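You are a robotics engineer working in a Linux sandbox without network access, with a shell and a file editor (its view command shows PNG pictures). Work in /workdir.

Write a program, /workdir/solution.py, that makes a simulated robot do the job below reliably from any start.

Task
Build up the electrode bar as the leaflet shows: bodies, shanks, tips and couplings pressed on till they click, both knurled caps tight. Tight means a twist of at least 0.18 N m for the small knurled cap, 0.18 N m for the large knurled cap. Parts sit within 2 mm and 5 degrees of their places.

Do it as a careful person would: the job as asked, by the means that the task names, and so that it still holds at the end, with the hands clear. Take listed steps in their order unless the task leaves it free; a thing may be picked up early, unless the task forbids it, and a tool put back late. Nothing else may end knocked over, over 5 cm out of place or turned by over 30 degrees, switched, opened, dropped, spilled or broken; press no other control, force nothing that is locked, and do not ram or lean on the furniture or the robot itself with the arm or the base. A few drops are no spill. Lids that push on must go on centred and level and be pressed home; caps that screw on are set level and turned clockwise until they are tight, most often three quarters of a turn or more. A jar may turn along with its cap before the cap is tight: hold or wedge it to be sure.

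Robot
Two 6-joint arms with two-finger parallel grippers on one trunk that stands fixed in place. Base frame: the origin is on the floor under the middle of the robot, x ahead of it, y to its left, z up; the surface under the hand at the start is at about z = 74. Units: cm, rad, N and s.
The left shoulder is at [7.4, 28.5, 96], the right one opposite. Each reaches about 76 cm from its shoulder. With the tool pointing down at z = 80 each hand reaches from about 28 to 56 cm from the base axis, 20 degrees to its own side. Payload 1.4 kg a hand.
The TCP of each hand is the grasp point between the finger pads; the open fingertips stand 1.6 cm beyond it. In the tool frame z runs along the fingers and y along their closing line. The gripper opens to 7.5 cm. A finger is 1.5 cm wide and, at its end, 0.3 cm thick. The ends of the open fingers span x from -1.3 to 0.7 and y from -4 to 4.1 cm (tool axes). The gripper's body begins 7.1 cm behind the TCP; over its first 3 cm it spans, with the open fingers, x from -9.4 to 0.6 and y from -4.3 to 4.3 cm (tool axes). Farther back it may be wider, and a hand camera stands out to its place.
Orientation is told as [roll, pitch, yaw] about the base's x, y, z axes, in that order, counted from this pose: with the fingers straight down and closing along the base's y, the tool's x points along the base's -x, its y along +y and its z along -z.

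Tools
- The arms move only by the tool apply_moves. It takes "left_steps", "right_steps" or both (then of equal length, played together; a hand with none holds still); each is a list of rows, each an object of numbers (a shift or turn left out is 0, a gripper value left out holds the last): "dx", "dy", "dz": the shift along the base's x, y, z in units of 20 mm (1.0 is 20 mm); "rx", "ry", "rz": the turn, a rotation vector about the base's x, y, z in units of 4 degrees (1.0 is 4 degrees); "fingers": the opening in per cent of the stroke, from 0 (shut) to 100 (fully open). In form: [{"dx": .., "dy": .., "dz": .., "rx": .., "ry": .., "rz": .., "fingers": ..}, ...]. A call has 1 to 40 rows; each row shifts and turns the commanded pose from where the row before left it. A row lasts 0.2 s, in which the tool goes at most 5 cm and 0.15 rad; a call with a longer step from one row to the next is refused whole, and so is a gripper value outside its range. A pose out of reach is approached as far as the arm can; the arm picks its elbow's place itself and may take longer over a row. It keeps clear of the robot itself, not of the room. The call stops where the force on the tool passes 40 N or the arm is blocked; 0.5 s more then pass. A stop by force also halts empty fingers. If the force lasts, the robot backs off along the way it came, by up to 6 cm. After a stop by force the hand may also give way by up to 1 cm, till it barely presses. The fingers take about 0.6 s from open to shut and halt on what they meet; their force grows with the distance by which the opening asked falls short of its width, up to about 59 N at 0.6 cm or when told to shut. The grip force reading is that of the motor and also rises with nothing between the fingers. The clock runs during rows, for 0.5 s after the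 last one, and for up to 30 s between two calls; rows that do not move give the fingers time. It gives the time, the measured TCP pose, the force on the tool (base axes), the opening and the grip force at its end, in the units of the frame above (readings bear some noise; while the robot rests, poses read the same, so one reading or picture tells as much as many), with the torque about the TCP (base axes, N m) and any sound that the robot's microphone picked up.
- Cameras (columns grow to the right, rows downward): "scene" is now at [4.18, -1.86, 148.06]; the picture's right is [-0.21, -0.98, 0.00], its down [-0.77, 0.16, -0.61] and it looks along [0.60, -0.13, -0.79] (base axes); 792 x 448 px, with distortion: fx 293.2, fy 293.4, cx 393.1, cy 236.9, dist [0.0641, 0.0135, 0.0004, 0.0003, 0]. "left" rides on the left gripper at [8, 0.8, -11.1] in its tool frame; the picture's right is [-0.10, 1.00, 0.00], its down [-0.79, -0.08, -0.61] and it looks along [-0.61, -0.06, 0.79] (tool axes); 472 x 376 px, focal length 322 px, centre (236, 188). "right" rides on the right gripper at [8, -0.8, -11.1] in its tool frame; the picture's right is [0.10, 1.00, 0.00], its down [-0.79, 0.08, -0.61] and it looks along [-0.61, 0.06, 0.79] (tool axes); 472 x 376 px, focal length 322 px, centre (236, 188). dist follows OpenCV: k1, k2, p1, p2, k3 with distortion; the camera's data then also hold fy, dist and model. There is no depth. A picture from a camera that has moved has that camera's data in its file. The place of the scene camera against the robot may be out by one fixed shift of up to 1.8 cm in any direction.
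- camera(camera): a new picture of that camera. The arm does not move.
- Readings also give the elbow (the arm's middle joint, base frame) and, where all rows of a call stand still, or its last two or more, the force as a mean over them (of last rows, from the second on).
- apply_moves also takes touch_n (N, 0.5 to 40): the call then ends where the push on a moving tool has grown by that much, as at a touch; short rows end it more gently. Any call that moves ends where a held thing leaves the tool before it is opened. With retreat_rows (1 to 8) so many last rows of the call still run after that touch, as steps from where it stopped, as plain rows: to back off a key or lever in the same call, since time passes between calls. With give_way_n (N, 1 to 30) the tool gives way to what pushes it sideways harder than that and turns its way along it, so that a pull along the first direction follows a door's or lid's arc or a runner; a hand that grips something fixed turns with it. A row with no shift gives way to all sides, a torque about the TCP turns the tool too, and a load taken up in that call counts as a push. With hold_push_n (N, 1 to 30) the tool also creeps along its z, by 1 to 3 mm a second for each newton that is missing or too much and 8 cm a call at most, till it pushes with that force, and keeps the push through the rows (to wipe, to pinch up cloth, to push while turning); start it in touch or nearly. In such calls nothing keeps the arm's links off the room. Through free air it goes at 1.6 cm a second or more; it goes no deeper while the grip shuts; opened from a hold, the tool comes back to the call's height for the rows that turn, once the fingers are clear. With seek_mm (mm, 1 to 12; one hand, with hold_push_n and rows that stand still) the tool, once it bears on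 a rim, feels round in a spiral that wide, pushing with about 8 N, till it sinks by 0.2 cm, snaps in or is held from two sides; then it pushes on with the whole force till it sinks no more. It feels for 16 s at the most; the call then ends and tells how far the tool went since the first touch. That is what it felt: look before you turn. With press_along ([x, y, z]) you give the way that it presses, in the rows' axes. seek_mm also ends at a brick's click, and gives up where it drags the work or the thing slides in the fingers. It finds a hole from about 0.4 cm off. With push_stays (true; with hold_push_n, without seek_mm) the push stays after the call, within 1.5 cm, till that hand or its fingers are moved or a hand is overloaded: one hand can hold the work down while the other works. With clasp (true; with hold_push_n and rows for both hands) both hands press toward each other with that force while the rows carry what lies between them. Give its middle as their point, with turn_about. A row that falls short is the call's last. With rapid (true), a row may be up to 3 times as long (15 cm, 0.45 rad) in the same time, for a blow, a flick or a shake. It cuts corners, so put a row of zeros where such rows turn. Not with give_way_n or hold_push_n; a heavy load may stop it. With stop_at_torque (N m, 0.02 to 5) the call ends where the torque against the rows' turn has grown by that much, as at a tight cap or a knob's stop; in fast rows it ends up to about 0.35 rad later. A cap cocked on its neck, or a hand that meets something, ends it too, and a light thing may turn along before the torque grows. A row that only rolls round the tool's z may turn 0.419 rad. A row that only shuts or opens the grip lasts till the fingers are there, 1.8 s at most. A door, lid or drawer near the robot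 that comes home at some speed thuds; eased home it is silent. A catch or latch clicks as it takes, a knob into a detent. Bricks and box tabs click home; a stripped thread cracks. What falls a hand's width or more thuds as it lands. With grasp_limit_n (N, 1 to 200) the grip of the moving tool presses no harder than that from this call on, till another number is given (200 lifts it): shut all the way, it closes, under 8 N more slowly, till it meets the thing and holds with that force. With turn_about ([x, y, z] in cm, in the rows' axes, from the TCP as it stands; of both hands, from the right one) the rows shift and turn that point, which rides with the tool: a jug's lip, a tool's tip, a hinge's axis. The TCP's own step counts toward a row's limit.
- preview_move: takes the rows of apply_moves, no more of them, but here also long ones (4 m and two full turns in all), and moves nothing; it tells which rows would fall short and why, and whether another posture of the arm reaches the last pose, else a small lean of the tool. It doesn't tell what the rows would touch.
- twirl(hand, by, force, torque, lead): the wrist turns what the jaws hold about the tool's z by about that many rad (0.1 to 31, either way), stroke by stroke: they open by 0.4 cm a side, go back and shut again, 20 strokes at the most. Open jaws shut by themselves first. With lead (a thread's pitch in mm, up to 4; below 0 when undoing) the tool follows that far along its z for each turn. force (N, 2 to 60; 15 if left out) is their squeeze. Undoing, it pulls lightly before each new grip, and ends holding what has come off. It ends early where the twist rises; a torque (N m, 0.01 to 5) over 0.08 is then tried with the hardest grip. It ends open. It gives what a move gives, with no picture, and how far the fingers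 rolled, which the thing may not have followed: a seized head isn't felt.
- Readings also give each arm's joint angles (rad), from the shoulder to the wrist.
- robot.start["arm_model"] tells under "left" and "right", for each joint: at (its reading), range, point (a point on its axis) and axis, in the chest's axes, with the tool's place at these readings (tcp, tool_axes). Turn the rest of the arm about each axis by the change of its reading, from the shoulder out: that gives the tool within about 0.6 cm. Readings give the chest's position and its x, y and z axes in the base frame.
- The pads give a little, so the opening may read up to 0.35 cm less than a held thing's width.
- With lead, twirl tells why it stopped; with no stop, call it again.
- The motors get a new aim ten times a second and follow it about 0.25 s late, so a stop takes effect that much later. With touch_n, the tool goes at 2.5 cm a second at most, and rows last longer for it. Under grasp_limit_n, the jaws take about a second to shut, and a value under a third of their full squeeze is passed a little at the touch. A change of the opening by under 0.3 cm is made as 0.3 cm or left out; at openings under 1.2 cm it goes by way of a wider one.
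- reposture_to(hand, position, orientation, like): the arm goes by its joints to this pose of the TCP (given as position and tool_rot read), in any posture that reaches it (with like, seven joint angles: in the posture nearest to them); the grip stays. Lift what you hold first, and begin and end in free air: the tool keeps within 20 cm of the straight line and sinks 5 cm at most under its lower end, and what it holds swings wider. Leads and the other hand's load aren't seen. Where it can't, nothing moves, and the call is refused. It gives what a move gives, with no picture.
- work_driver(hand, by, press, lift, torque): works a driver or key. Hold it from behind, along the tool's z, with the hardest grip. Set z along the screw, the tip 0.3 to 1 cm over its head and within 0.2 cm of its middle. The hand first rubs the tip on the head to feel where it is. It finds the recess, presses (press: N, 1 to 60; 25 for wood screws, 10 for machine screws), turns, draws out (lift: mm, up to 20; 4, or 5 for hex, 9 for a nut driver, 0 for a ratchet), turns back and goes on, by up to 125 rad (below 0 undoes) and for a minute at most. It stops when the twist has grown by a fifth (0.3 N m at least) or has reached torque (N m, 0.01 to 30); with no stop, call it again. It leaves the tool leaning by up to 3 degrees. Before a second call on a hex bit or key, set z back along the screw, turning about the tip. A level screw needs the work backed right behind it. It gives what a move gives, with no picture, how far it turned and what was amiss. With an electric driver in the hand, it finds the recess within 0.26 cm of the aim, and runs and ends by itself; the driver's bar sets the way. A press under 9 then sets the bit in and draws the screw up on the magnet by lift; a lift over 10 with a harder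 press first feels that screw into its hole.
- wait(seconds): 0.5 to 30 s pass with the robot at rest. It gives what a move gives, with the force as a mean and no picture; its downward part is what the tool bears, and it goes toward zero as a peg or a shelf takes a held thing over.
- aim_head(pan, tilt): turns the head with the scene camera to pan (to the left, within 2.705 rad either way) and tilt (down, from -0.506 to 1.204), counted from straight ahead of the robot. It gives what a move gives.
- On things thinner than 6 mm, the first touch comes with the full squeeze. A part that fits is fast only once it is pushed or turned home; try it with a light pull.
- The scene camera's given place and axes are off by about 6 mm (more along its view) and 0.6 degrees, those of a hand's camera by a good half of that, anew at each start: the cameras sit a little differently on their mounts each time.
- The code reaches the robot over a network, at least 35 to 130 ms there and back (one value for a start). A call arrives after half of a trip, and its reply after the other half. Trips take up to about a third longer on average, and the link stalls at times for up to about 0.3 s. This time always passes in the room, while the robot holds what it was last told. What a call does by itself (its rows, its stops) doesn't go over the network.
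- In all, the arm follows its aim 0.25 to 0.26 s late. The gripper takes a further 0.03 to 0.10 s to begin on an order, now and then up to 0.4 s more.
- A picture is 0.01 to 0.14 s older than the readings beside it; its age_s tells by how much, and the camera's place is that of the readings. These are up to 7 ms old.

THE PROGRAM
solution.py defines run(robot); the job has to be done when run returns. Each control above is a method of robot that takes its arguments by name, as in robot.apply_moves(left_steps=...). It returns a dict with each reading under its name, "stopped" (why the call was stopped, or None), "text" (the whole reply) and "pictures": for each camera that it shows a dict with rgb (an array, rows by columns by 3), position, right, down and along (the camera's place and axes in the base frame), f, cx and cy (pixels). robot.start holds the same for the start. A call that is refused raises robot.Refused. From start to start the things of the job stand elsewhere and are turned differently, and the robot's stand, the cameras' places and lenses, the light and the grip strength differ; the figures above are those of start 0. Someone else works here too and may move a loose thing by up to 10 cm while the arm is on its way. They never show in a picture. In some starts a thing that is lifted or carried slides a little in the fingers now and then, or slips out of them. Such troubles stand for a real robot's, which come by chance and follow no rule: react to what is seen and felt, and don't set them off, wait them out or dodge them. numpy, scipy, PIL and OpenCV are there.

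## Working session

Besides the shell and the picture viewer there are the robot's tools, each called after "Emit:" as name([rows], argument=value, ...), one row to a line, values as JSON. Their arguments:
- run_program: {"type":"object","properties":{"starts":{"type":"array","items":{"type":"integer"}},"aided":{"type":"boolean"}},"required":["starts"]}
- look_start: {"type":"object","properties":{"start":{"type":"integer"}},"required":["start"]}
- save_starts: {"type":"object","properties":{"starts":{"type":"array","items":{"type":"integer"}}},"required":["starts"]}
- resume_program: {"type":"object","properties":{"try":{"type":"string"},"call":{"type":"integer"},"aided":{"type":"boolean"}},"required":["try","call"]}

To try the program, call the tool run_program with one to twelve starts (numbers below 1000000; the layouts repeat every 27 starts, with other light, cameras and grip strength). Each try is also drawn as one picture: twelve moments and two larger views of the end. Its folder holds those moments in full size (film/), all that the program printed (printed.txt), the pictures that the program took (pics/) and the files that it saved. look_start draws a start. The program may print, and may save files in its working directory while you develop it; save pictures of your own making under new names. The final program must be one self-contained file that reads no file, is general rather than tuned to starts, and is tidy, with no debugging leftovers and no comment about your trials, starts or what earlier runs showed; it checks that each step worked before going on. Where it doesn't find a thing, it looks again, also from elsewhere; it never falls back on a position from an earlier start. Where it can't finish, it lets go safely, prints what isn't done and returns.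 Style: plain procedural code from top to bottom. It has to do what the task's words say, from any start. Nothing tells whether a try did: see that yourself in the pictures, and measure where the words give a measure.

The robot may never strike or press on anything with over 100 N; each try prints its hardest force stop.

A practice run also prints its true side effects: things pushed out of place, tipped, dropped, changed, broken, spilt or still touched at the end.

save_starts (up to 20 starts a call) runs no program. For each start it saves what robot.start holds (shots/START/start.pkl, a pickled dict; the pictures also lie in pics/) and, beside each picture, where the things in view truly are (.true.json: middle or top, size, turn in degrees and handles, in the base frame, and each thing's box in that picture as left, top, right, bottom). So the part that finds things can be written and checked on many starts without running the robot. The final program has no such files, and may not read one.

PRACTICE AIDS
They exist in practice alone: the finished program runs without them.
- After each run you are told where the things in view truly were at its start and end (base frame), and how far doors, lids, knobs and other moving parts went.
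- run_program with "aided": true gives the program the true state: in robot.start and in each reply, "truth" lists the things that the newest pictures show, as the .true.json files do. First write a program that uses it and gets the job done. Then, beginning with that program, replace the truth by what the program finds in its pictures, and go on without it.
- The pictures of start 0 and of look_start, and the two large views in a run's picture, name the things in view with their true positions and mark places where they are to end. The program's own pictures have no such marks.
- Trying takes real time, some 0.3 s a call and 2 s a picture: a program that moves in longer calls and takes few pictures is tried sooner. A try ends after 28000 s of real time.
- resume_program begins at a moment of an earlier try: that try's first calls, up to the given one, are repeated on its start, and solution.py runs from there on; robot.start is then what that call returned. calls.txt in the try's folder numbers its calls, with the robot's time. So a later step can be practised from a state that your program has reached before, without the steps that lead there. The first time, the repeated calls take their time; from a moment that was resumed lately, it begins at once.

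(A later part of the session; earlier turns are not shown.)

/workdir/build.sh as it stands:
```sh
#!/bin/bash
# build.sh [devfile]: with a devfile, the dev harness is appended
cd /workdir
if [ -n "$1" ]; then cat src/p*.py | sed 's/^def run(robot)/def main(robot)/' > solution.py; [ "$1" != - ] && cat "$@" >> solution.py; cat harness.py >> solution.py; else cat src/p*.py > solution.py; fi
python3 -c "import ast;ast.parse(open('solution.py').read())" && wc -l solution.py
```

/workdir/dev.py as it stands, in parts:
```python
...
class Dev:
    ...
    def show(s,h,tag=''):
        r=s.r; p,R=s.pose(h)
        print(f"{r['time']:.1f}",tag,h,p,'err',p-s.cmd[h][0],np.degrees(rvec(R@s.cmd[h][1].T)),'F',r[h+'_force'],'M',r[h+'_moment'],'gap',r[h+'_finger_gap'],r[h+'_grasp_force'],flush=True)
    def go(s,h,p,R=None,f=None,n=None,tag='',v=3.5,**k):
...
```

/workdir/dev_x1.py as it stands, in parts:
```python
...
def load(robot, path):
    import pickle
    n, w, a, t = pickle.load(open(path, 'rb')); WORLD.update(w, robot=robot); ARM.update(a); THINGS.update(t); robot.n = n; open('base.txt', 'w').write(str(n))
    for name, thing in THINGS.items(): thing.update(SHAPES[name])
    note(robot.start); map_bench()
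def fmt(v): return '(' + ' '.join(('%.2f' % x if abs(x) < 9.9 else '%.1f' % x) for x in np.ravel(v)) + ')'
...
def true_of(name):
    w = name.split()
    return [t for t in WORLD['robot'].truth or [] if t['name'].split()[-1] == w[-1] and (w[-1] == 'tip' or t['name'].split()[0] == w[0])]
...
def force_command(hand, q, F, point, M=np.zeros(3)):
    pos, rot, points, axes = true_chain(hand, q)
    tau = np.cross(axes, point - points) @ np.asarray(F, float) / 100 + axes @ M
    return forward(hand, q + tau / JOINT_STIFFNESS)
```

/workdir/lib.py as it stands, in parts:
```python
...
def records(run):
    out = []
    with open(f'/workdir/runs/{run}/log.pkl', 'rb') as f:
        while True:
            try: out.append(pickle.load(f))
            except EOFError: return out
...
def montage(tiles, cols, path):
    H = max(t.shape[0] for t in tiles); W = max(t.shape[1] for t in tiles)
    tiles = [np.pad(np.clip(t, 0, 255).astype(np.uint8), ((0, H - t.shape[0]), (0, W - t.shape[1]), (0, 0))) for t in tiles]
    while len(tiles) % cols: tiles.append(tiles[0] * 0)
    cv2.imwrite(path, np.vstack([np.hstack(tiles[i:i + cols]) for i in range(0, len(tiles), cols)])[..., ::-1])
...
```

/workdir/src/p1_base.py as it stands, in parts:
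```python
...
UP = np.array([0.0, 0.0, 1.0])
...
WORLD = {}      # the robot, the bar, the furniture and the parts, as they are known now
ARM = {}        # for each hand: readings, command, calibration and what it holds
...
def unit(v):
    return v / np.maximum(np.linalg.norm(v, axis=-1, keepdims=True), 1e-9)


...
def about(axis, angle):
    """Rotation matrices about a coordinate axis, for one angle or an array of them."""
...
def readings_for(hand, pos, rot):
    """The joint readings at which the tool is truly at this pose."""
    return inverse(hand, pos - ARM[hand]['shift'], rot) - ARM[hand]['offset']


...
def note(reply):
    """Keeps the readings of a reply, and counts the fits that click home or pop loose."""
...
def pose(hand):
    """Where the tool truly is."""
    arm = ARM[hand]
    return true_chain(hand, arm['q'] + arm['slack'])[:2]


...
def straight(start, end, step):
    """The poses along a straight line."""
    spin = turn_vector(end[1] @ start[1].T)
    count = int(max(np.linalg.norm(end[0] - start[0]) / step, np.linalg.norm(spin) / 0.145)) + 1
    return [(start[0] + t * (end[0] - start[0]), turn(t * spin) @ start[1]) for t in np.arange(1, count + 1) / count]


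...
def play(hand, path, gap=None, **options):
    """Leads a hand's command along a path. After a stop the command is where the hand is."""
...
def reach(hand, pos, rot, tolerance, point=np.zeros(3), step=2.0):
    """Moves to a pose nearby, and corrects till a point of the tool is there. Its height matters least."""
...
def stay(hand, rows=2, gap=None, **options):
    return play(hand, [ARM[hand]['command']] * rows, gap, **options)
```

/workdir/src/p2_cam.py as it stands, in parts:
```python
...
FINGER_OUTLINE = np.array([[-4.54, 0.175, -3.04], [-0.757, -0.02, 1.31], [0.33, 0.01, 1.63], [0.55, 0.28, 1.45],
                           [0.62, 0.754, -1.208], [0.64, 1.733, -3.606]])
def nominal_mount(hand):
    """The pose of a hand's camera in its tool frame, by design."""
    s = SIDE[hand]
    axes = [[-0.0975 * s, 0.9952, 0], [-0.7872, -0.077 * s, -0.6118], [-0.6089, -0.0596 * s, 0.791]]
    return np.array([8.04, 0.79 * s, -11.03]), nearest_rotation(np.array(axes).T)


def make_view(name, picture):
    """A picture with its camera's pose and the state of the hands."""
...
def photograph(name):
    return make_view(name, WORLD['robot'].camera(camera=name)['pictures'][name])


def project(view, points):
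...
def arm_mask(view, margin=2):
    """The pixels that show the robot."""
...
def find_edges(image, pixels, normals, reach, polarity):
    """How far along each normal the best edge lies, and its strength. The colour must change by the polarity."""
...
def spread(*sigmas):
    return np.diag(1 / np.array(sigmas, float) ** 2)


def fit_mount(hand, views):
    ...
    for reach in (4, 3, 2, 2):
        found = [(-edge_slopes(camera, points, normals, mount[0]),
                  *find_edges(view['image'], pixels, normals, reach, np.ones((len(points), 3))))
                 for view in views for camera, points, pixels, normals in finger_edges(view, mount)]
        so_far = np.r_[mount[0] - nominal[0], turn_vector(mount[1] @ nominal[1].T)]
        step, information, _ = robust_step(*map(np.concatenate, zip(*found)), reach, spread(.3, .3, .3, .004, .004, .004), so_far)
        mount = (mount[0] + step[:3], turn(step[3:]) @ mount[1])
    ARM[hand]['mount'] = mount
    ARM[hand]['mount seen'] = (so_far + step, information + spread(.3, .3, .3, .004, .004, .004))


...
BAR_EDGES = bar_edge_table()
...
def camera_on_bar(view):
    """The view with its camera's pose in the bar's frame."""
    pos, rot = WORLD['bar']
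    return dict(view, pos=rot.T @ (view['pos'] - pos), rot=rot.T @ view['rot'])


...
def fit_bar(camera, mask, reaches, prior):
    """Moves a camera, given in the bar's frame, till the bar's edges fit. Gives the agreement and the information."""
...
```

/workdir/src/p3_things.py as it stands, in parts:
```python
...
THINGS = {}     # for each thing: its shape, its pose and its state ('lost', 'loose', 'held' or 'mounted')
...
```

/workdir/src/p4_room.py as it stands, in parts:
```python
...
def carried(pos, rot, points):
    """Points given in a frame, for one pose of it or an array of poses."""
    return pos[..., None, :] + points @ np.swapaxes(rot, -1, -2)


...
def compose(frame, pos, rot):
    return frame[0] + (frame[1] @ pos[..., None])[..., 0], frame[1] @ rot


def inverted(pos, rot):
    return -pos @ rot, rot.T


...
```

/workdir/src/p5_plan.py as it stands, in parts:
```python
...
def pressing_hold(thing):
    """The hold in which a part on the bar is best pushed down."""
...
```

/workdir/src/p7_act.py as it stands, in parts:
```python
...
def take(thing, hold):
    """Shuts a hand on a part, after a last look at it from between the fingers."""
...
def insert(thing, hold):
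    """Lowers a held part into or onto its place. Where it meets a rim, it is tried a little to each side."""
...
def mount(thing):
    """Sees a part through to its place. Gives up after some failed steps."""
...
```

Emit:
resume_program(try="014_start4", call=115, aided=true)

```text
start 4: the program ran to its end; ended at 231 s after 25 calls; force stops 0; side effects: el body small is still touched; picture: runs/020_start4/film.png
truly, at the start (base frame, cm): long water tube middle [43.0, 27.6, 78.5], turned -89.0 degrees; small insulating bush middle [38.9, -34.6, 75.4], turned -122.0 degrees; small ceramic pin middle [69.5, -22.9, 76.1], turned 94.0 degrees; large insulating bush middle [63.0, -16.5, 75.4], turned -33.0 degrees; large ceramic pin middle [38.0, -27.2, 76.1], turned -10.0 degrees; long copper shank middle [36.6, 24.7, 75.1], turned 28.0 degrees; domed welding tip middle [32.7, 25.6, 75.1], turned 13.0 degrees; short copper shank middle [55.3, 9.8, 75.1], turned -98.0 degrees; domed welding tip middle [36.9, -3.0, 75.1], turned 135.0 degrees; small electrode body middle [45.9, -40.5, 75.3], turned -56.0 degrees; small knurled cap middle [58.7, 4.9, 75.4], turned 150.0 degrees; large electrode body middle [64.6, -34.5, 75.7], turned -54.0 degrees; large knurled cap middle [38.3, -14.6, 75.4], turned -143.0 degrees; blue water coupling middle [32.3, 10.3, 75.0], turned -125.0 degrees; red water coupling middle [52.4, 8.3, 75.8], turned -35.0 degrees; black shank holder middle [49.0, 24.9, 75.4], turned -89.0 degrees
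truly, at the end (base frame, cm): small insulating bush middle [38.9, -34.6, 75.4], turned -122.0 degrees; small ceramic pin middle [69.5, -22.9, 76.1], turned 94.0 degrees; large insulating bush middle [63.0, -16.5, 75.4], turned -33.0 degrees; large ceramic pin middle [38.0, -27.2, 76.1], turned -10.0 degrees; long copper shank middle [36.6, 24.7, 75.1], turned 28.0 degrees; domed welding tip middle [32.7, 25.6, 75.1], turned 13.0 degrees; short copper shank middle [55.3, 9.8, 75.1], turned -98.0 degrees; domed welding tip middle [36.9, -3.0, 75.1], turned 135.0 degrees; small electrode body middle [48.0, 2.2, 78.9], turned 82.0 degrees; small knurled cap middle [58.7, 4.9, 75.4], turned 150.0 degrees; large electrode body middle [64.6, -34.5, 75.7], turned -54.0 degrees; large knurled cap middle [38.3, -14.6, 75.4], turned -143.0 degrees; blue water coupling middle [32.3, 10.3, 75.0], turned -125.0 degrees; red water coupling middle [52.4, 8.3, 75.8], turned -35.0 degrees; black shank holder middle [49.0, 24.9, 75.4], turned -89.0 degrees; leaflet middle [73.9, 9.5, 87.3], turned -90.0 degrees
```

```bash
cd /workdir; cat runs/020_start4/out.txt | cut -c1-260
```

```text
  #123 shut 2.48 err (-0.05 -0.04 0.06) 0.1deg gap 2.52
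[47.98  2.07 80.35] [48.26  1.97 76.63]
turn (0, 0, -1) -24 (1.60 -1.30 1.30) (-0.03 0.04 -0.01) (0.09 0.09 -0.01) [48.0, 2.2, 78.9]/0/178 [76.7, 81.1] 
p (0, 0, -10) -24 (2.30 -0.90 10.2) (-0.02 0.05 0.01) (0.04 0.09 -0.13) [48.0, 2.2, 78.9]/0/178 [76.7, 81.1] 
p (0, 0, -16) -24 (1.30 -1.10 15.8) (0.01 -0.01 0.00) (-0.02 0.13 -0.23) [48.0, 2.2, 78.9]/0/178 [76.7, 81.1] 
p (0, 0, -21) -24 (0.00 0.00 20.1) (0.00 -0.05 -0.03) (-0.13 0.05 -0.32) [48.0, 2.2, 78.9]/0/178 [76.7, 81.1] 
p (0, 0, -25) -24 (-1.60 0.30 24.2) (-0.04 -0.15 -0.07) (-0.24 0.12 -0.47) [48.0, 2.2, 78.9]/0/178 [76.7, 81.1] 
sweep (0, 0, -20) 0 (5.80 -3.60 19.1) (-0.05 0.07 -0.20) (-0.17 0.06 -0.27) [48.0, 2.2, 78.9]/0/-160 [76.7, 81.1] 
sweep (0, 0, -20) 20 (1.20 -1.60 19.7) (0.05 -0.02 -0.17) (-0.36 -0.10 -0.27) [48.0, 2.2, 78.9]/1/-139 [76.7, 81.1] 
sweep (0, 0, -20) 40 (-1.10 0.50 19.2) (0.04 -0.06 -0.14) (-0.33 -0.13 -0.30) [48.0, 2.2, 78.9]/0/-119 [76.7, 81.1] 
sweep (0, 0, -20) 60 (-1.30 1.30 19.4) (0.20 0.11 -0.13) (-0.31 -0.18 -0.31) [48.0, 2.2, 78.9]/0/-100 [76.7, 81.1] 
sweep (0, 0, -20) 80 (-1.70 2.00 18.6) (-0.12 -0.20 -0.14) (-0.38 -0.30 -0.31) [48.0, 2.2, 78.9]/0/-80 [76.7, 81.1] 
sweep (0, 0, -20) 100 (-0.20 1.00 19.1) (-0.15 -0.25 -0.14) (-0.35 -0.31 -0.29) [48.0, 2.2, 78.9]/0/-59 [76.7, 81.1] 
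sweep (0, 0, -20) -24 (5.40 -3.90 19.8) (0.11 -0.01 0.14) (-0.04 0.20 -0.27) [48.0, 2.2, 78.9]/2/178 [76.7, 81.2] 
sweep (0, 0, -20) -60 (-0.10 -0.80 18.5) (0.06 0.06 0.07) (0.03 0.12 -0.27) [48.0, 2.2, 78.9]/1/142 [76.7, 81.1] 
sweep (0, 0, -20) -80 (-0.90 0.20 19.4) (-0.12 -0.32 0.07) (0.15 0.15 -0.28) [48.0, 2.2, 78.9]/0/122 [76.7, 81.1] 
sweep (0, 0, -20) -100 (-4.90 3.20 18.6) (-0.12 -0.39 0.13) (0.16 0.16 -0.34) [48.0, 2.2, 78.9]/0/101 [76.7, 81.1] 
sweep (0, 0, -20) -120 (-3.30 1.00 18.5) (-0.28 -0.33 0.13) (0.15 0.04 -0.34) [48.0, 2.2, 78.9]/0/82 [76.7, 81.1] 
real 34 cpu 1
```

```bash
cd /workdir; cat > dev_m.py <<'E'
def main(robot):
    load(robot, '/workdir/runs/014_start4/state_small_body_set.pkl'); robot.n = 115
    for a in ARM.values(): a['command'] = a['read']
    thing = THINGS['small body']; hold = pressing_hold(thing)
    take(thing, hold); hand = hold['hand']; arm = ARM[hand]; photograph(hand)
    pos0, rot0 = pose(hand); foot = thing['pos']; print(pos0, foot)
    def T(): t = true_of('small body')[0]; return f"{t['centre']}/{t['tilt']}/{t['yaw']:.0f} {t['foot_top_z']}"
    def go(F, a, tag):
        tw = about(2, np.radians(a))
        c = force_command(hand, readings_for(hand, foot + tw @ (pos0 - foot), tw @ rot0), F, foot)
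        r = play(hand, [c2 for c2 in straight(arm['command'], c, .7)] + [c] * 2)
        print(tag, F, a, fmt(arm['force']), fmt(r[hand + '_moment']), fmt(pose(hand)[0] - pos0), T(), r.get('heard') or '')
        return true_of('small body')[0]['centre'][2] < 78.85
    def cam():
        v = photograph(hand); c = camera_on_bar(v); ag, _ = fit_bar(c, arm_mask(v, 4), (8, 5, 3, 2, 2), spread(.5, .5, .5, .02, .02, .02))
        print('tcp on bar', ag, fmt(compose((c['pos'], c['rot']), *inverted(*arm['mount']))[0]))
    cam()
    for f in (10, 21):
        go((0, 0, -f), 0, 'p'); cam()
    go((0, 0, -1), 0, 'ease'); stay(hand, 1, 3.6); arm['weight'] = 0
    reach(hand, pos0 + .7 * UP, rot0, .1); stay(hand, 1, 0.0); pos0, rot0 = pose(hand); print(pos0, arm['gap']); cam()
    for f in (10, 16, 21, 25):
        if go((0, 0, -f), 0, 'p'): break
    cam()
E
./build.sh dev_x1.py dev_m.py
```

```text
1765 solution.py
```

Emit:
resume_program(try="014_start4", call=115, aided=true)

```text
start 4: the program ran to its end; ended at 220 s after 24 calls; force stops 0; side effects: el body small is still touched; picture: runs/021_start4/film.png
truly, at the start (base frame, cm): long water tube middle [43.0, 27.6, 78.5], turned -89.0 degrees; small insulating bush middle [38.9, -34.6, 75.4], turned -122.0 degrees; small ceramic pin middle [69.5, -22.9, 76.1], turned 94.0 degrees; large insulating bush middle [63.0, -16.5, 75.4], turned -33.0 degrees; large ceramic pin middle [38.0, -27.2, 76.1], turned -10.0 degrees; long copper shank middle [36.6, 24.7, 75.1], turned 28.0 degrees; domed welding tip middle [32.7, 25.6, 75.1], turned 13.0 degrees; short copper shank middle [55.3, 9.8, 75.1], turned -98.0 degrees; domed welding tip middle [36.9, -3.0, 75.1], turned 135.0 degrees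; small electrode body middle [45.9, -40.5, 75.3], turned -56.0 degrees; small knurled cap middle [58.7, 4.9, 75.4], turned 150.0 degrees; large electrode body middle [64.6, -34.5, 75.7], turned -54.0 degrees; large knurled cap middle [38.3, -14.6, 75.4], turned -143.0 degrees; blue water coupling middle [32.3, 10.3, 75.0], turned -125.0 degrees; red water coupling middle [52.4, 8.3, 75.8], turned -35.0 degrees; black shank holder middle [49.0, 24.9, 75.4], turned -89.0 degrees
truly, at the end (base frame, cm): small insulating bush middle [38.9, -34.6, 75.4], turned -122.0 degrees; small ceramic pin middle [69.5, -22.9, 76.1], turned 94.0 degrees; large insulating bush middle [63.0, -16.5, 75.4], turned -33.0 degrees; large ceramic pin middle [38.0, -27.2, 76.1], turned -10.0 degrees; long copper shank middle [36.6, 24.7, 75.1], turned 28.0 degrees; domed welding tip middle [32.7, 25.6, 75.1], turned 13.0 degrees; short copper shank middle [55.3, 9.8, 75.1], turned -98.0 degrees; domed welding tip middle [36.9, -3.0, 75.1], turned 135.0 degrees; small electrode body middle [48.0, 2.2, 78.8], turned -158.0 degrees; small knurled cap middle [58.7, 4.9, 75.4], turned 150.0 degrees; large electrode body middle [64.6, -34.5, 75.7], turned -54.0 degrees; large knurled cap middle [38.3, -14.6, 75.4], turned -143.0 degrees; blue water coupling middle [32.3, 10.3, 75.0], turned -125.0 degrees; red water coupling middle [52.4, 8.3, 75.8], turned -35.0 degrees; black shank holder middle [49.0, 24.9, 75.4], turned -89.0 degrees; leaflet middle [73.9, 9.5, 87.3], turned -90.0 degrees
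```

```bash
cd /workdir; cat runs/021_start4/out.txt | cut -c1-260; ls runs/021_start4/pics | grep png
```

```text
  #123 shut 2.48 err (-0.03 0.01 0.10) 0.3deg gap 2.52
[47.98  2.08 80.38] [48.26  1.97 76.63]
tcp on bar 0.8676056338028169 (-0.37 3.41 6.41)
p (0, 0, -10) 0 (-1.50 2.70 8.70) (-0.12 0.01 -0.04) (-0.11 0.00 -0.16) [48.0, 2.2, 78.9]/1/-158 [76.7, 81.1] 
tcp on bar 0.8507042253521127 (-0.38 3.43 6.39)
p (0, 0, -21) 0 (-1.00 1.50 20.5) (-0.12 -0.07 -0.02) (-0.16 0.03 -0.33) [48.0, 2.2, 78.9]/0/-158 [76.7, 81.1] 
tcp on bar 0.856338028169014 (-0.36 3.43 6.39)
ease (0, 0, -1) 0 (2.60 -1.00 1.60) (-0.05 0.03 0.01) (-0.08 -0.03 0.01) [48.0, 2.2, 78.9]/0/-158 [76.7, 81.1] 
[47.95  2.1  81.07] 2.52
tcp on bar 0.875 (-0.38 3.39 7.11)
p (0, 0, -10) 0 (0.80 -0.50 9.70) (0.04 -0.11 0.00) (-0.07 0.04 -0.22) [48.0, 2.2, 78.9]/1/-158 [76.7, 81.1] 
p (0, 0, -16) 0 (-1.10 1.40 14.2) (0.00 -0.15 0.00) (-0.10 0.08 -0.30) [48.0, 2.2, 78.9]/0/-158 [76.7, 81.1] 
   !! #138 t=220.2 apply_moves {} ['heard: snap']
p (0, 0, -21) 0 (-1.00 0.90 18.8) (-0.15 -0.32 0.01) (-0.16 0.11 -0.49) [48.0, 2.2, 78.8]/0/-158 [76.6, 81.0] snap
tcp on bar 0.8476454293628809 (-0.42 3.42 6.92)
real 23 cpu 1
137_right.png
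142_left.png
147_left.png
148_left.png
150_left.png
152_left.png
159_left.png
163_left.png
```

```bash
cd /workdir; python3 - <<'E'
import cv2, numpy as np
ims=[cv2.imread(f'runs/021_start4/pics/{n}_left.png') for n in (147,152,159,163)]
ims=[cv2.resize(i[130:310,140:340][::-1,::-1],None,fx=3,fy=3,interpolation=cv2.INTER_CUBIC) for i in ims]
cv2.imwrite('tmp/a.png',np.vstack([np.hstack(ims[:2]),np.hstack(ims[2:])]))
E
```

```text
(no output)
```

View /workdir/tmp/a.png

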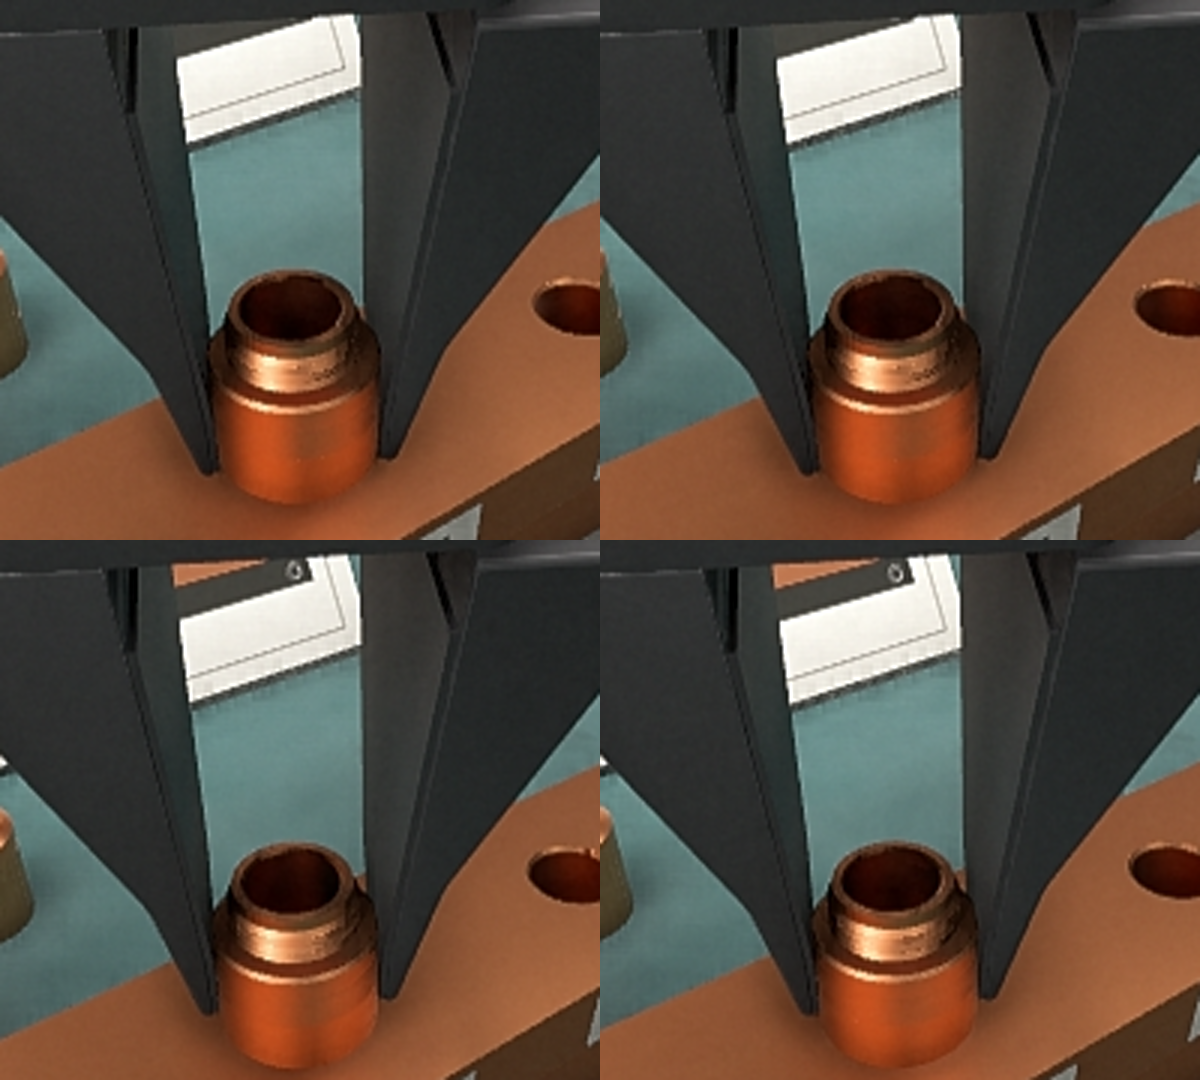

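```bash
cd /workdir; cat lib.py | head -120
```

```text
# offline helpers: load the sources and replay logs
import glob, pickle, json, os, sys
import numpy as np, cv2
np.set_printoptions(precision=2, suppress=True, linewidth=200)
for _f in sorted(glob.glob('/workdir/src/p*.py')):
    exec(compile(open(_f).read(), _f, 'exec'))
def records(run):
    out = []
    with open(f'/workdir/runs/{run}/log.pkl', 'rb') as f:
        while True:
            try: out.append(pickle.load(f))
            except EOFError: return out
def reset(start):
    ARM.clear(); WORLD.clear(); WORLD['clicks'] = 0
    for hand in SIDE:
        ARM[hand] = dict(offset=np.zeros(6), shift=np.zeros(3), slack=np.zeros(6), mount=nominal_mount(hand), sightings=[], calibrated=False, held=None)
    note(start)
    for hand in SIDE: ARM[hand]['command'] = ARM[hand]['read']
def layout(n):
    things = {}
    for f in glob.glob(f'/workdir/shots/{n}/pics/*.true.json'):
        for t in json.load(open(f))['things']: things[(t['name'], tuple(t['centre']))] = t
    return list(things.values())
def montage(tiles, cols, path):
    H = max(t.shape[0] for t in tiles); W = max(t.shape[1] for t in tiles)
    tiles = [np.pad(np.clip(t, 0, 255).astype(np.uint8), ((0, H - t.shape[0]), (0, W - t.shape[1]), (0, 0))) for t in tiles]
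    while len(tiles) % cols: tiles.append(tiles[0] * 0)
    cv2.imwrite(path, np.vstack([np.hstack(tiles[i:i + cols]) for i in range(0, len(tiles), cols)])[..., ::-1])
def replay_survey(run, hands=('right', 'left')):
    R = records(run); reset(R[0][2]); views = []
    for hand in SIDE: fit_mount(hand, [make_view(hand, R[0][2]['pictures'][hand])])
    for i, (name, k, r) in enumerate(R[1:], 1):
        note(r)
        if name != 'camera': continue
        v = make_view(k['camera'], r['pictures'][k['camera']]); v['n'] = i; v['raw'] = r['pictures'][k['camera']]['rgb']; views.append(v)
        if v['name'] == 'scene': find_bar(v); continue
        if v['name'] not in hands: continue
        own = [u for u in views if u['name'] == v['name']]
        if len(own) <= 4:
            sight_bar(v, arm_mask(v, 6)); calibrate()
            if len(own) == 4: fit_mount(v['name'], own); ARM[v['name']]['calibrated'] = True; calibrate()
    for v in views: place_view(v)
    return views
def part_axis(t):
    a, b = np.radians(t['yaw']), np.radians(t['tilt'])
    return np.array([-np.cos(a) * np.sin(b), -np.sin(a) * np.sin(b), np.cos(b)])
def fresh_things():
    THINGS.clear()
    for name, shape in SHAPES.items(): THINGS[name] = dict(shape, name=name, state='lost', pos=np.zeros(3), rot=np.eye(3), sunk=0.0)
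def short_name(n):
    w = n.split()
    return 'tip' if w[-1] == 'tip' else w[0] + ' ' + w[-1]
def drawn(view, things=None, k=1):
    im = cv2.resize(np.clip(view.get('raw', view['image']), 0, 255).astype(np.uint8), None, fx=k, fy=k, interpolation=cv2.INTER_CUBIC)
    for t in things if things is not None else THINGS.values():
        if t['state'] == 'lost' or not in_picture(view, middle_of(t), 5): continue
        px = (outline(view, t)[1] + .5) * k - .5
        for p in px: cv2.circle(im, (int(round(p[0])), int(round(p[1]))), 0, (255, 0, 255), 1)
    return im if view['name'] == 'scene' else np.ascontiguousarray(im[::-1, ::-1])
def compare(truth):
    for t in THINGS.values():
        c = [u for u in truth if short_name(u['name']) == short_name(t['name'])]
        if t['state'] == 'lost': print(f"{t['name']:14s} LOST", [u['centre'] for u in c]); continue
        m = middle_of(t); u = min(c, key=lambda u: np.linalg.norm(u['centre'] - m)) if c else None
        print(f"{t['name']:14s} {m} fit {t['fit']:.2f} seen {t['seen']:.2f} axis {t['rot'][:,2]}", '' if u is None else f"err {m - u['centre']} dir {t['rot'][:,2] @ part_axis(u):.2f}")
def replay006(n, skip=1):
    L = pickle.load(open(f'/workdir/runs/006_start{n}/log.pkl', 'rb')); S = pickle.load(open(f'/workdir/shots/{n}/start.pkl', 'rb'))
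    reset(S); views = []
    WORLD['bar'] = (np.array([46.8, -12, 74.]), about(2, -0.03))
    for d in L:
        note(d['r'])
        v = make_view(d['cam'], d['pic']); v['raw'] = d['pic']['rgb']; views.append(v)
    views = [v for v in views if v['name'] != 'scene']
    for h in SIDE: fit_mount(h, [v for v in views if v['name'] == h][::3])
    for v in views[::skip]:
        place_view(v); c = sight_bar(v, arm_mask(v, 6)); v['cam'] = c; calibrate()
        if len(ARM[v['name']]['sightings']) >= 4: ARM[v['name']]['calibrated'] = True
    for v in views: place_view(v)
    return views
def true_thing(t):
    name = short_name(t['name']); name = 'first tip' if name == 'tip' else name
    if 'holder' in name: return None
    ax = part_axis(t) * (-1 if name == 'long shank' else 1)
    return placed(dict(SHAPES[name], name=name, state='loose'), np.array(t['centre']), axis_frame(ax), 2.2 if 'tube' in name else 0.0)
def closeup(view, thing, half=4.0, size=200, ev=False):
    m = middle_of(thing); c = project(view, m); r = half * view['f'] / np.linalg.norm(m - view['pos']); k = size / (2 * r)
    M = np.array([[-k, 0, size / 2 + k * c[0]], [0, -k, size / 2 + k * c[1]]])
    src = np.clip(view.get('raw', view['image']), 0, 255).astype(np.uint8) if not ev else np.dstack([(127 + 127 * weighed(view, thing)).astype(np.uint8)] * 3)
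    im = cv2.warpAffine(src, M, (size, size), flags=cv2.INTER_CUBIC)
    for p in outline(view, thing)[1]: cv2.circle(im, tuple(int(round(x)) for x in M @ np.r_[p, 1]), 0, (255, 0, 255), 1)
    cv2.putText(im, '%s %.2f' % (thing['name'], thing.get('fit', 0)), (2, 10), 0, .4, (255, 255, 0), 1)
    return im
exec(open('/workdir/dev_x1.py').read())
class _R: truth = None; n = 0; t = 0
def load_snap(run, n):
    view, w, a, t, thing, truth = pickle.load(open(f'/workdir/runs/{run}/snap/{n:04d}.pkl', 'rb'))
    WORLD.clear(); ARM.clear(); THINGS.clear(); WORLD.update(w, robot=_R); ARM.update(a); THINGS.update(t); _R.truth = truth; _R.n = n
    for name, x in THINGS.items(): x.update(SHAPES[name])
    thing.update(SHAPES[thing['name']])
    R = _cache.setdefault(run, None) or records(run); _cache[run] = R
    base = int(open(f'/workdir/runs/{run}/base.txt').read()) if os.path.exists(f'/workdir/runs/{run}/base.txt') else 0
    i = n - base
    while R[i][0] != 'camera': i -= 1
    view['raw'] = R[i][2]['pictures'][view['name']]['rgb']; view['image'] = cv2.GaussianBlur(view['raw'].astype(np.float32), (0, 0), 0.6)
    return view, thing
_cache = {}
def with_bar(view, camera, k=2, things=()):
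    im = cv2.resize(view['raw'], None, fx=k, fy=k, interpolation=cv2.INTER_CUBIC)
    for p in (project(camera, BAR_EDGES[0]) + .5) * k - .5: cv2.circle(im, (int(round(p[0])), int(round(p[1]))), 1, (0, 255, 255), -1)
    for t in things:
        for p in (outline(view, t)[1] + .5) * k - .5: cv2.circle(im, (int(round(p[0])), int(round(p[1]))), 0, (255, 0, 255), 1)
    return np.ascontiguousarray(im[::-1, ::-1])
```

```bash
cd /workdir; cat > tmp/t20.py <<'E'
import sys; sys.path.insert(0,'/workdir')
from lib import *
R=records('021_start4')
n,w,a,t=pickle.load(open('runs/014_start4/state_small_body_set.pkl','rb')); WORLD.update(w); ARM.update(a); THINGS.update(t)
print(ARM['left']['mount'][0], ARM['right']['mount'][0])
tiles=[]
cams=[i for i,r in enumerate(R) if r[0]=='camera']
for i in (cams[2],cams[5]):
    for r in R[:i+1]: note(r[2])
    v=make_view('left',R[i][2]['pictures']['left']); v['raw']=R[i][2]['pictures']['left']['rgb']
    c=camera_on_bar(v); ag,info=fit_bar(c,arm_mask(v,4),(8,5,3,2,2),spread(.5,.5,.5,.02,.02,.02))
    print(ag,c['pos'],np.sqrt(np.diag(np.linalg.inv(info))), v['f'])
    k=2
    im=cv2.resize(v['raw'],None,fx=k,fy=k,interpolation=cv2.INTER_CUBIC)
    def dots(P,col):
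        for p in (project(c,P)+.5)*k-.5: cv2.circle(im,(int(round(p[0])),int(round(p[1]))),1,col,-1)
    dots(BAR_EDGES[0],(0,255,255))
    ang=np.linspace(0,6.28,40); ring=np.stack([np.cos(ang),np.sin(ang),0*ang],-1)
    for z,r in ((4.3,1.3),(6.3,1.3),(7.1,.95)): dots(ring*r+[0,3.2,z],(255,0,255))
    tool=compose((c['pos'],c['rot']),*inverted(*ARM['left']['mount'])); print(tool[0])
    for s in (1,-1):
        P=carried(*tool,(FINGER_OUTLINE+[0,ARM['left']['gap']/2,0])*[1,s,1]); dots(P,(255,255,0)); print(P[1:3])
    tiles.append(im[::-1,::-1])
montage(tiles,1,'tmp/a.png')
E
python3 tmp/t20.py
```

```text
[  8.5    0.62 -11.05] [  8.03  -1.23 -10.74]
0.8647887323943662 [-9.16  8.87 15.76] [0.04 0.04 0.04 0.   0.   0.  ] 321.6
[-0.37  3.41  6.4 ]
[[1.09 4.03 5.25]
 [0.21 4.54 4.74]]
[[-0.1   1.85  5.25]
 [-1.    2.31  4.74]]
0.875 [-9.2   8.83 16.46] [0.04 0.04 0.04 0.   0.   0.  ] 321.6
[-0.39  3.39  7.11]
[[1.07 4.02 5.96]
 [0.19 4.53 5.45]]
[[-0.11  1.83  5.95]
 [-1.02  2.29  5.44]]
```

View /workdir/tmp/a.png

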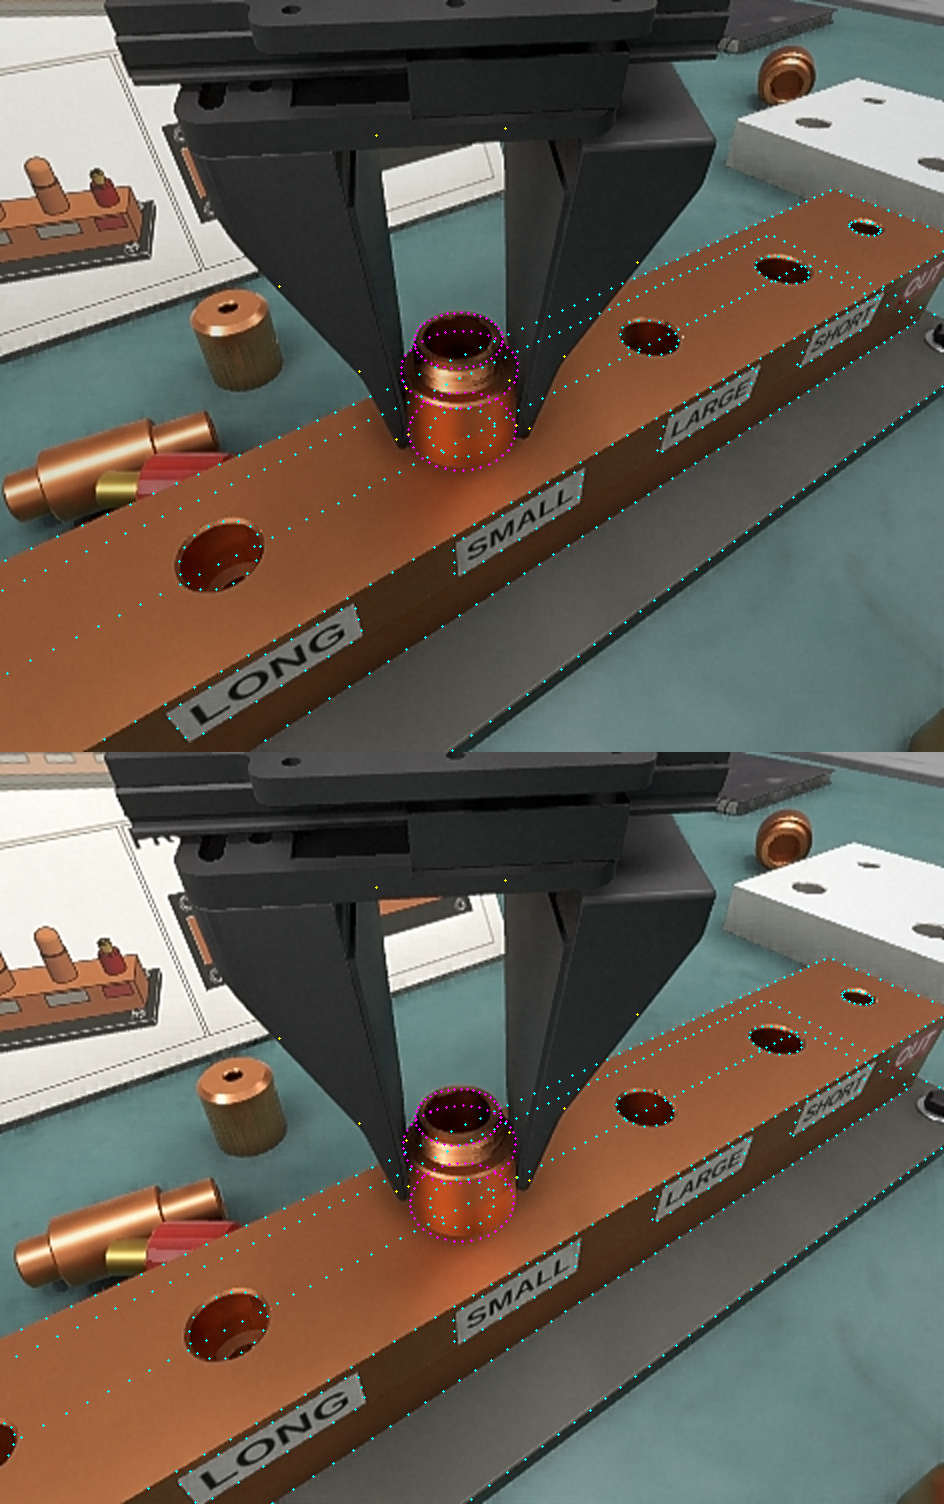

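```bash
cd /workdir; cat > tmp/t21.py <<'E'
import sys; sys.path.insert(0,'/workdir')
from lib import *
def finger_res(view, mount, hand):
    counts = (14, 4, 2, 7, 12)
    line = np.vstack([a + (b - a) * (np.arange(n)[:, None] + 0.5) / n for a, b, n in zip(FINGER_OUTLINE, FINGER_OUTLINE[1:], counts)])
    along = np.repeat(np.diff(FINGER_OUTLINE, axis=0), counts, axis=0); seg=np.repeat(np.arange(5),counts)
    gap = view['hands'][hand][1]; camera = dict(view, pos=mount[0], rot=mount[1]); out=[]
    for s in (1,-1):
        points = (line + [0, gap / 2, 0]) * [1, s, 1]; pixels = project(camera, points)
        ahead = project(camera, points + 0.01 * along * [1, s, 1]) - pixels; normals=unit(ahead[:, ::-1] * [s, -s])
        sh,st=find_edges(view['image'],pixels,normals,4,np.ones((len(points),3)))
        out.append([np.median(sh[seg==k]) for k in (0,3,4)])
    return np.array(out)
run=sys.argv[1]
R=records(run)
n,w,a,t=pickle.load(open(sys.argv[2],'rb')); WORLD.update(w); ARM.update(a); THINGS.update(t)
for h in ARM: print(h,ARM[h]['mount'][0], ARM[h]['mount seen'][0][:3]+nominal_mount(h)[0], np.sqrt(np.diag(np.linalg.inv(ARM[h]['mount seen'][1]))))
for i,r in enumerate(R):
    note(r[2])
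    if r[0]=='camera' and r[1]['camera']!='scene':
        h=r[1]['camera']; v=make_view(h,r[2]['pictures'][h])
        res=finger_res(v,ARM[h]['mount'],h)
        print(i,h,ARM[h]['gap'],r[2][h+'_grasp_force'],res.ravel(),res.mean(0))
E
python3 tmp/t21.py 014_start4 runs/014_start4/state_small_body_set.pkl
```

```text
left [  8.5    0.62 -11.05] [  8.45   0.59 -10.96] [0.04 0.04 0.05 0.   0.   0.  ]
right [  8.03  -1.23 -10.74] [  8.01  -1.24 -10.74] [0.04 0.03 0.05 0.   0.   0.  ]Traceback (most recent call last):
  File "/workdir/tmp/t21.py", line 23, in <module>
    print(i,h,ARM[h]['gap'],r[2][h+'_grasp_force'],res.ravel(),res.mean(0))
                            ~~~~^^^^^^^^^^^^^^^^^^
KeyError: 'left_grasp_force'
```

```bash
cd /workdir; sed -i "s/r\[2\]\[h+'_grasp_force'\],//" tmp/t21.py; python3 tmp/t21.py 014_start4 runs/014_start4/state_small_body_set.pkl
```

```text
left [  8.5    0.62 -11.05] [  8.45   0.59 -10.96] [0.04 0.04 0.05 0.   0.   0.  ]
right [  8.03  -1.23 -10.74] [  8.01  -1.24 -10.74] [0.04 0.03 0.05 0.   0.   0.  ]
7 left 7.51 [ 2.15 -0.06  0.33  2.56 -0.12  0.35] [ 2.35 -0.09  0.34]
10 left 0.0 [-1.15 -1.05 -0.17  0.32 -1.05 -0.28] [-0.41 -1.05 -0.23]
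13 left 3.51 [0.76 0.54 1.28 1.21 0.51 1.14] [0.99 0.53 1.21]
16 left 0.0 [-0.75 -1.19 -0.1   0.31 -1.06 -0.17] [-0.22 -1.12 -0.13]
19 left 0.0 [ 0.59 -1.01 -0.24  0.61 -1.06 -0.  ] [ 0.6  -1.03 -0.12]
22 left 0.0 [ 0.95 -1.23 -0.19  0.6  -1.05 -0.19] [ 0.78 -1.14 -0.19]
25 left 0.0 [ 0.74 -1.08 -0.18  0.31 -1.05 -0.18] [ 0.52 -1.06 -0.18]
28 left 0.0 [ 0.88 -1.03 -0.14  0.32 -1.05 -0.28] [ 0.6  -1.04 -0.21]
31 left 0.0 [ 0.59 -0.95 -0.09  0.6  -0.96 -0.1 ] [ 0.6  -0.95 -0.09]
34 left 0.0 [ 0.7  -1.28 -0.22  0.63 -1.13 -0.25] [ 0.67 -1.21 -0.24]
38 right 7.51 [-0.04  1.88  2.84 -0.05  1.59  2.19] [-0.04  1.74  2.52]
41 right 0.0 [-2.73 -1.07  0.24  0.54 -1.03  0.03] [-1.09 -1.05  0.13]
44 right 3.51 [ 0.05  1.56  2.53 -0.23  1.4   2.37] [-0.09  1.48  2.45]
47 right 0.0 [-3.11 -1.12 -0.02  0.71 -1.09 -0.08] [-1.2  -1.1  -0.05]
50 right 0.0 [-2.49 -1.18  0.05  0.23 -1.18 -0.25] [-1.13 -1.18 -0.1 ]
53 right 0.0 [-3.36 -1.46 -0.16  0.6  -1.04  0.02] [-1.38 -1.25 -0.07]
56 right 0.0 [-3.08 -1.16  0.22  1.2  -1.1  -0.09] [-0.94 -1.13  0.07]
59 right 0.0 [-2.89 -1.23  0.08  1.14 -1.07  0.16] [-0.88 -1.15  0.12]
62 right 0.0 [-1.64 -0.99  0.19 -3.78 -0.95 -0.  ] [-2.71 -0.97  0.09]
65 right 0.0 [-2.39 -1.21 -0.    1.41 -1.19 -0.38] [-0.49 -1.2  -0.19]
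68 right 0.0 [-2.63 -1.14  0.09  0.74 -1.09 -0.25] [-0.94 -1.12 -0.08]
71 right 0.0 [-3.18 -1.08  0.23 -0.55 -0.92  0.02] [-1.86 -1.    0.12]
74 right 3.81 [-0.05  1.86  2.93 -0.04  1.88  2.62] [-0.04  1.87  2.77]
80 right 2.55 [-0.15  1.73  2.83  0.11  1.86  2.75] [-0.02  1.8   2.79]
83 right 2.55 [ 0.06  1.56  2.57 -0.16  1.74  2.76] [-0.05  1.65  2.66]
93 right 0.0 [-1.8  -1.23  0.12 -0.34 -1.15 -0.19] [-1.07 -1.19 -0.03]
96 right 0.0 [-1.6  -0.74  0.59 -0.09 -0.54  0.38] [-0.84 -0.64  0.48]
99 right 3.81 [0.17 1.96 2.98 0.01 1.95 2.74] [0.09 1.96 2.86]
104 right 2.52 [ 0.15  1.79  3.05 -0.06  1.96  2.99] [0.04 1.87 3.02]
107 right 2.52 [-0.22  1.23  2.41 -0.39  1.34  2.3 ] [-0.31  1.29  2.35]
115 right 3.81 [-0.41  1.41  2.53 -0.32  1.37  2.28] [-0.36  1.39  2.4 ]
119 left 3.81 [0.95 0.55 1.26 1.41 0.51 1.13] [1.18 0.53 1.2 ]
133 left 3.7 [0.75 0.84 1.49 1.12 0.67 1.37] [0.94 0.76 1.43]
139 left 3.7 [0.68 0.82 1.5  1.12 0.68 1.36] [0.9  0.75 1.43]
153 left 3.7 [0.74 0.81 1.53 1.12 0.68 1.35] [0.93 0.74 1.44]
158 left 3.7 [0.69 0.81 1.5  1.12 0.68 1.36] [0.91 0.74 1.43]
172 left 3.7 [0.76 0.82 1.5  1.12 0.68 1.35] [0.94 0.75 1.43]
```

```bash
cd /workdir; python3 tmp/t21.py 021_start4 runs/014_start4/state_small_body_set.pkl; cat > tmp/t22.py <<'E'
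import sys; sys.path.insert(0,'/workdir')
from lib import *
R=records('014_start4')
n,w,a,t=pickle.load(open('runs/014_start4/state_small_body_set.pkl','rb')); WORLD.update(w); ARM.update(a); THINGS.update(t)
tiles=[]
for i,r in enumerate(R):
    note(r[2])
    if i in (10,13,41,44):
        h=r[1]['camera']; raw=r[2]['pictures'][h]['rgb']; v=make_view(h,r[2]['pictures'][h]); m=ARM[h]['mount']; cam=dict(v,pos=m[0],rot=m[1])
        k=3; im=cv2.resize(np.clip(raw*1.5,0,255).astype(np.uint8),None,fx=k,fy=k,interpolation=cv2.INTER_CUBIC)
        line=np.vstack([np.linspace(a,b,8) for a,b in zip(FINGER_OUTLINE,FINGER_OUTLINE[1:])])
        for s in (1,-1):
            for p in (project(cam,(line+[0,ARM[h]['gap']/2,0])*[1,s,1])+.5)*k-.5: cv2.circle(im,(int(round(p[0])),int(round(p[1]))),1,(255,255,0),-1)
        tiles.append(im[::-1,::-1][60*k:250*k,120*k:350*k])
montage(tiles,2,'tmp/a.png')
E
python3 tmp/t22.py
```

```text
left [  8.5    0.62 -11.05] [  8.45   0.59 -10.96] [0.04 0.04 0.05 0.   0.   0.  ]
right [  8.03  -1.23 -10.74] [  8.01  -1.24 -10.74] [0.04 0.03 0.05 0.   0.   0.  ]
4 left 3.81 [0.98 0.56 1.27 1.41 0.51 1.15] [1.2  0.53 1.21]
9 left 2.52 [0.51 0.86 1.67 1.05 0.86 1.45] [0.78 0.86 1.56]
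10 left 2.52 [0.51 0.88 1.66 1.11 0.87 1.45] [0.81 0.87 1.56]
12 left 2.52 [0.51 0.88 1.66 1.07 0.86 1.44] [0.79 0.87 1.55]
14 left 2.52 [0.51 0.86 1.67 1.08 0.83 1.44] [0.79 0.85 1.56]
20 left 2.52 [0.62 0.81 1.57 1.13 0.75 1.38] [0.87 0.78 1.48]
24 left 2.52 [0.65 0.71 1.56 1.18 0.75 1.38] [0.92 0.73 1.47]
```

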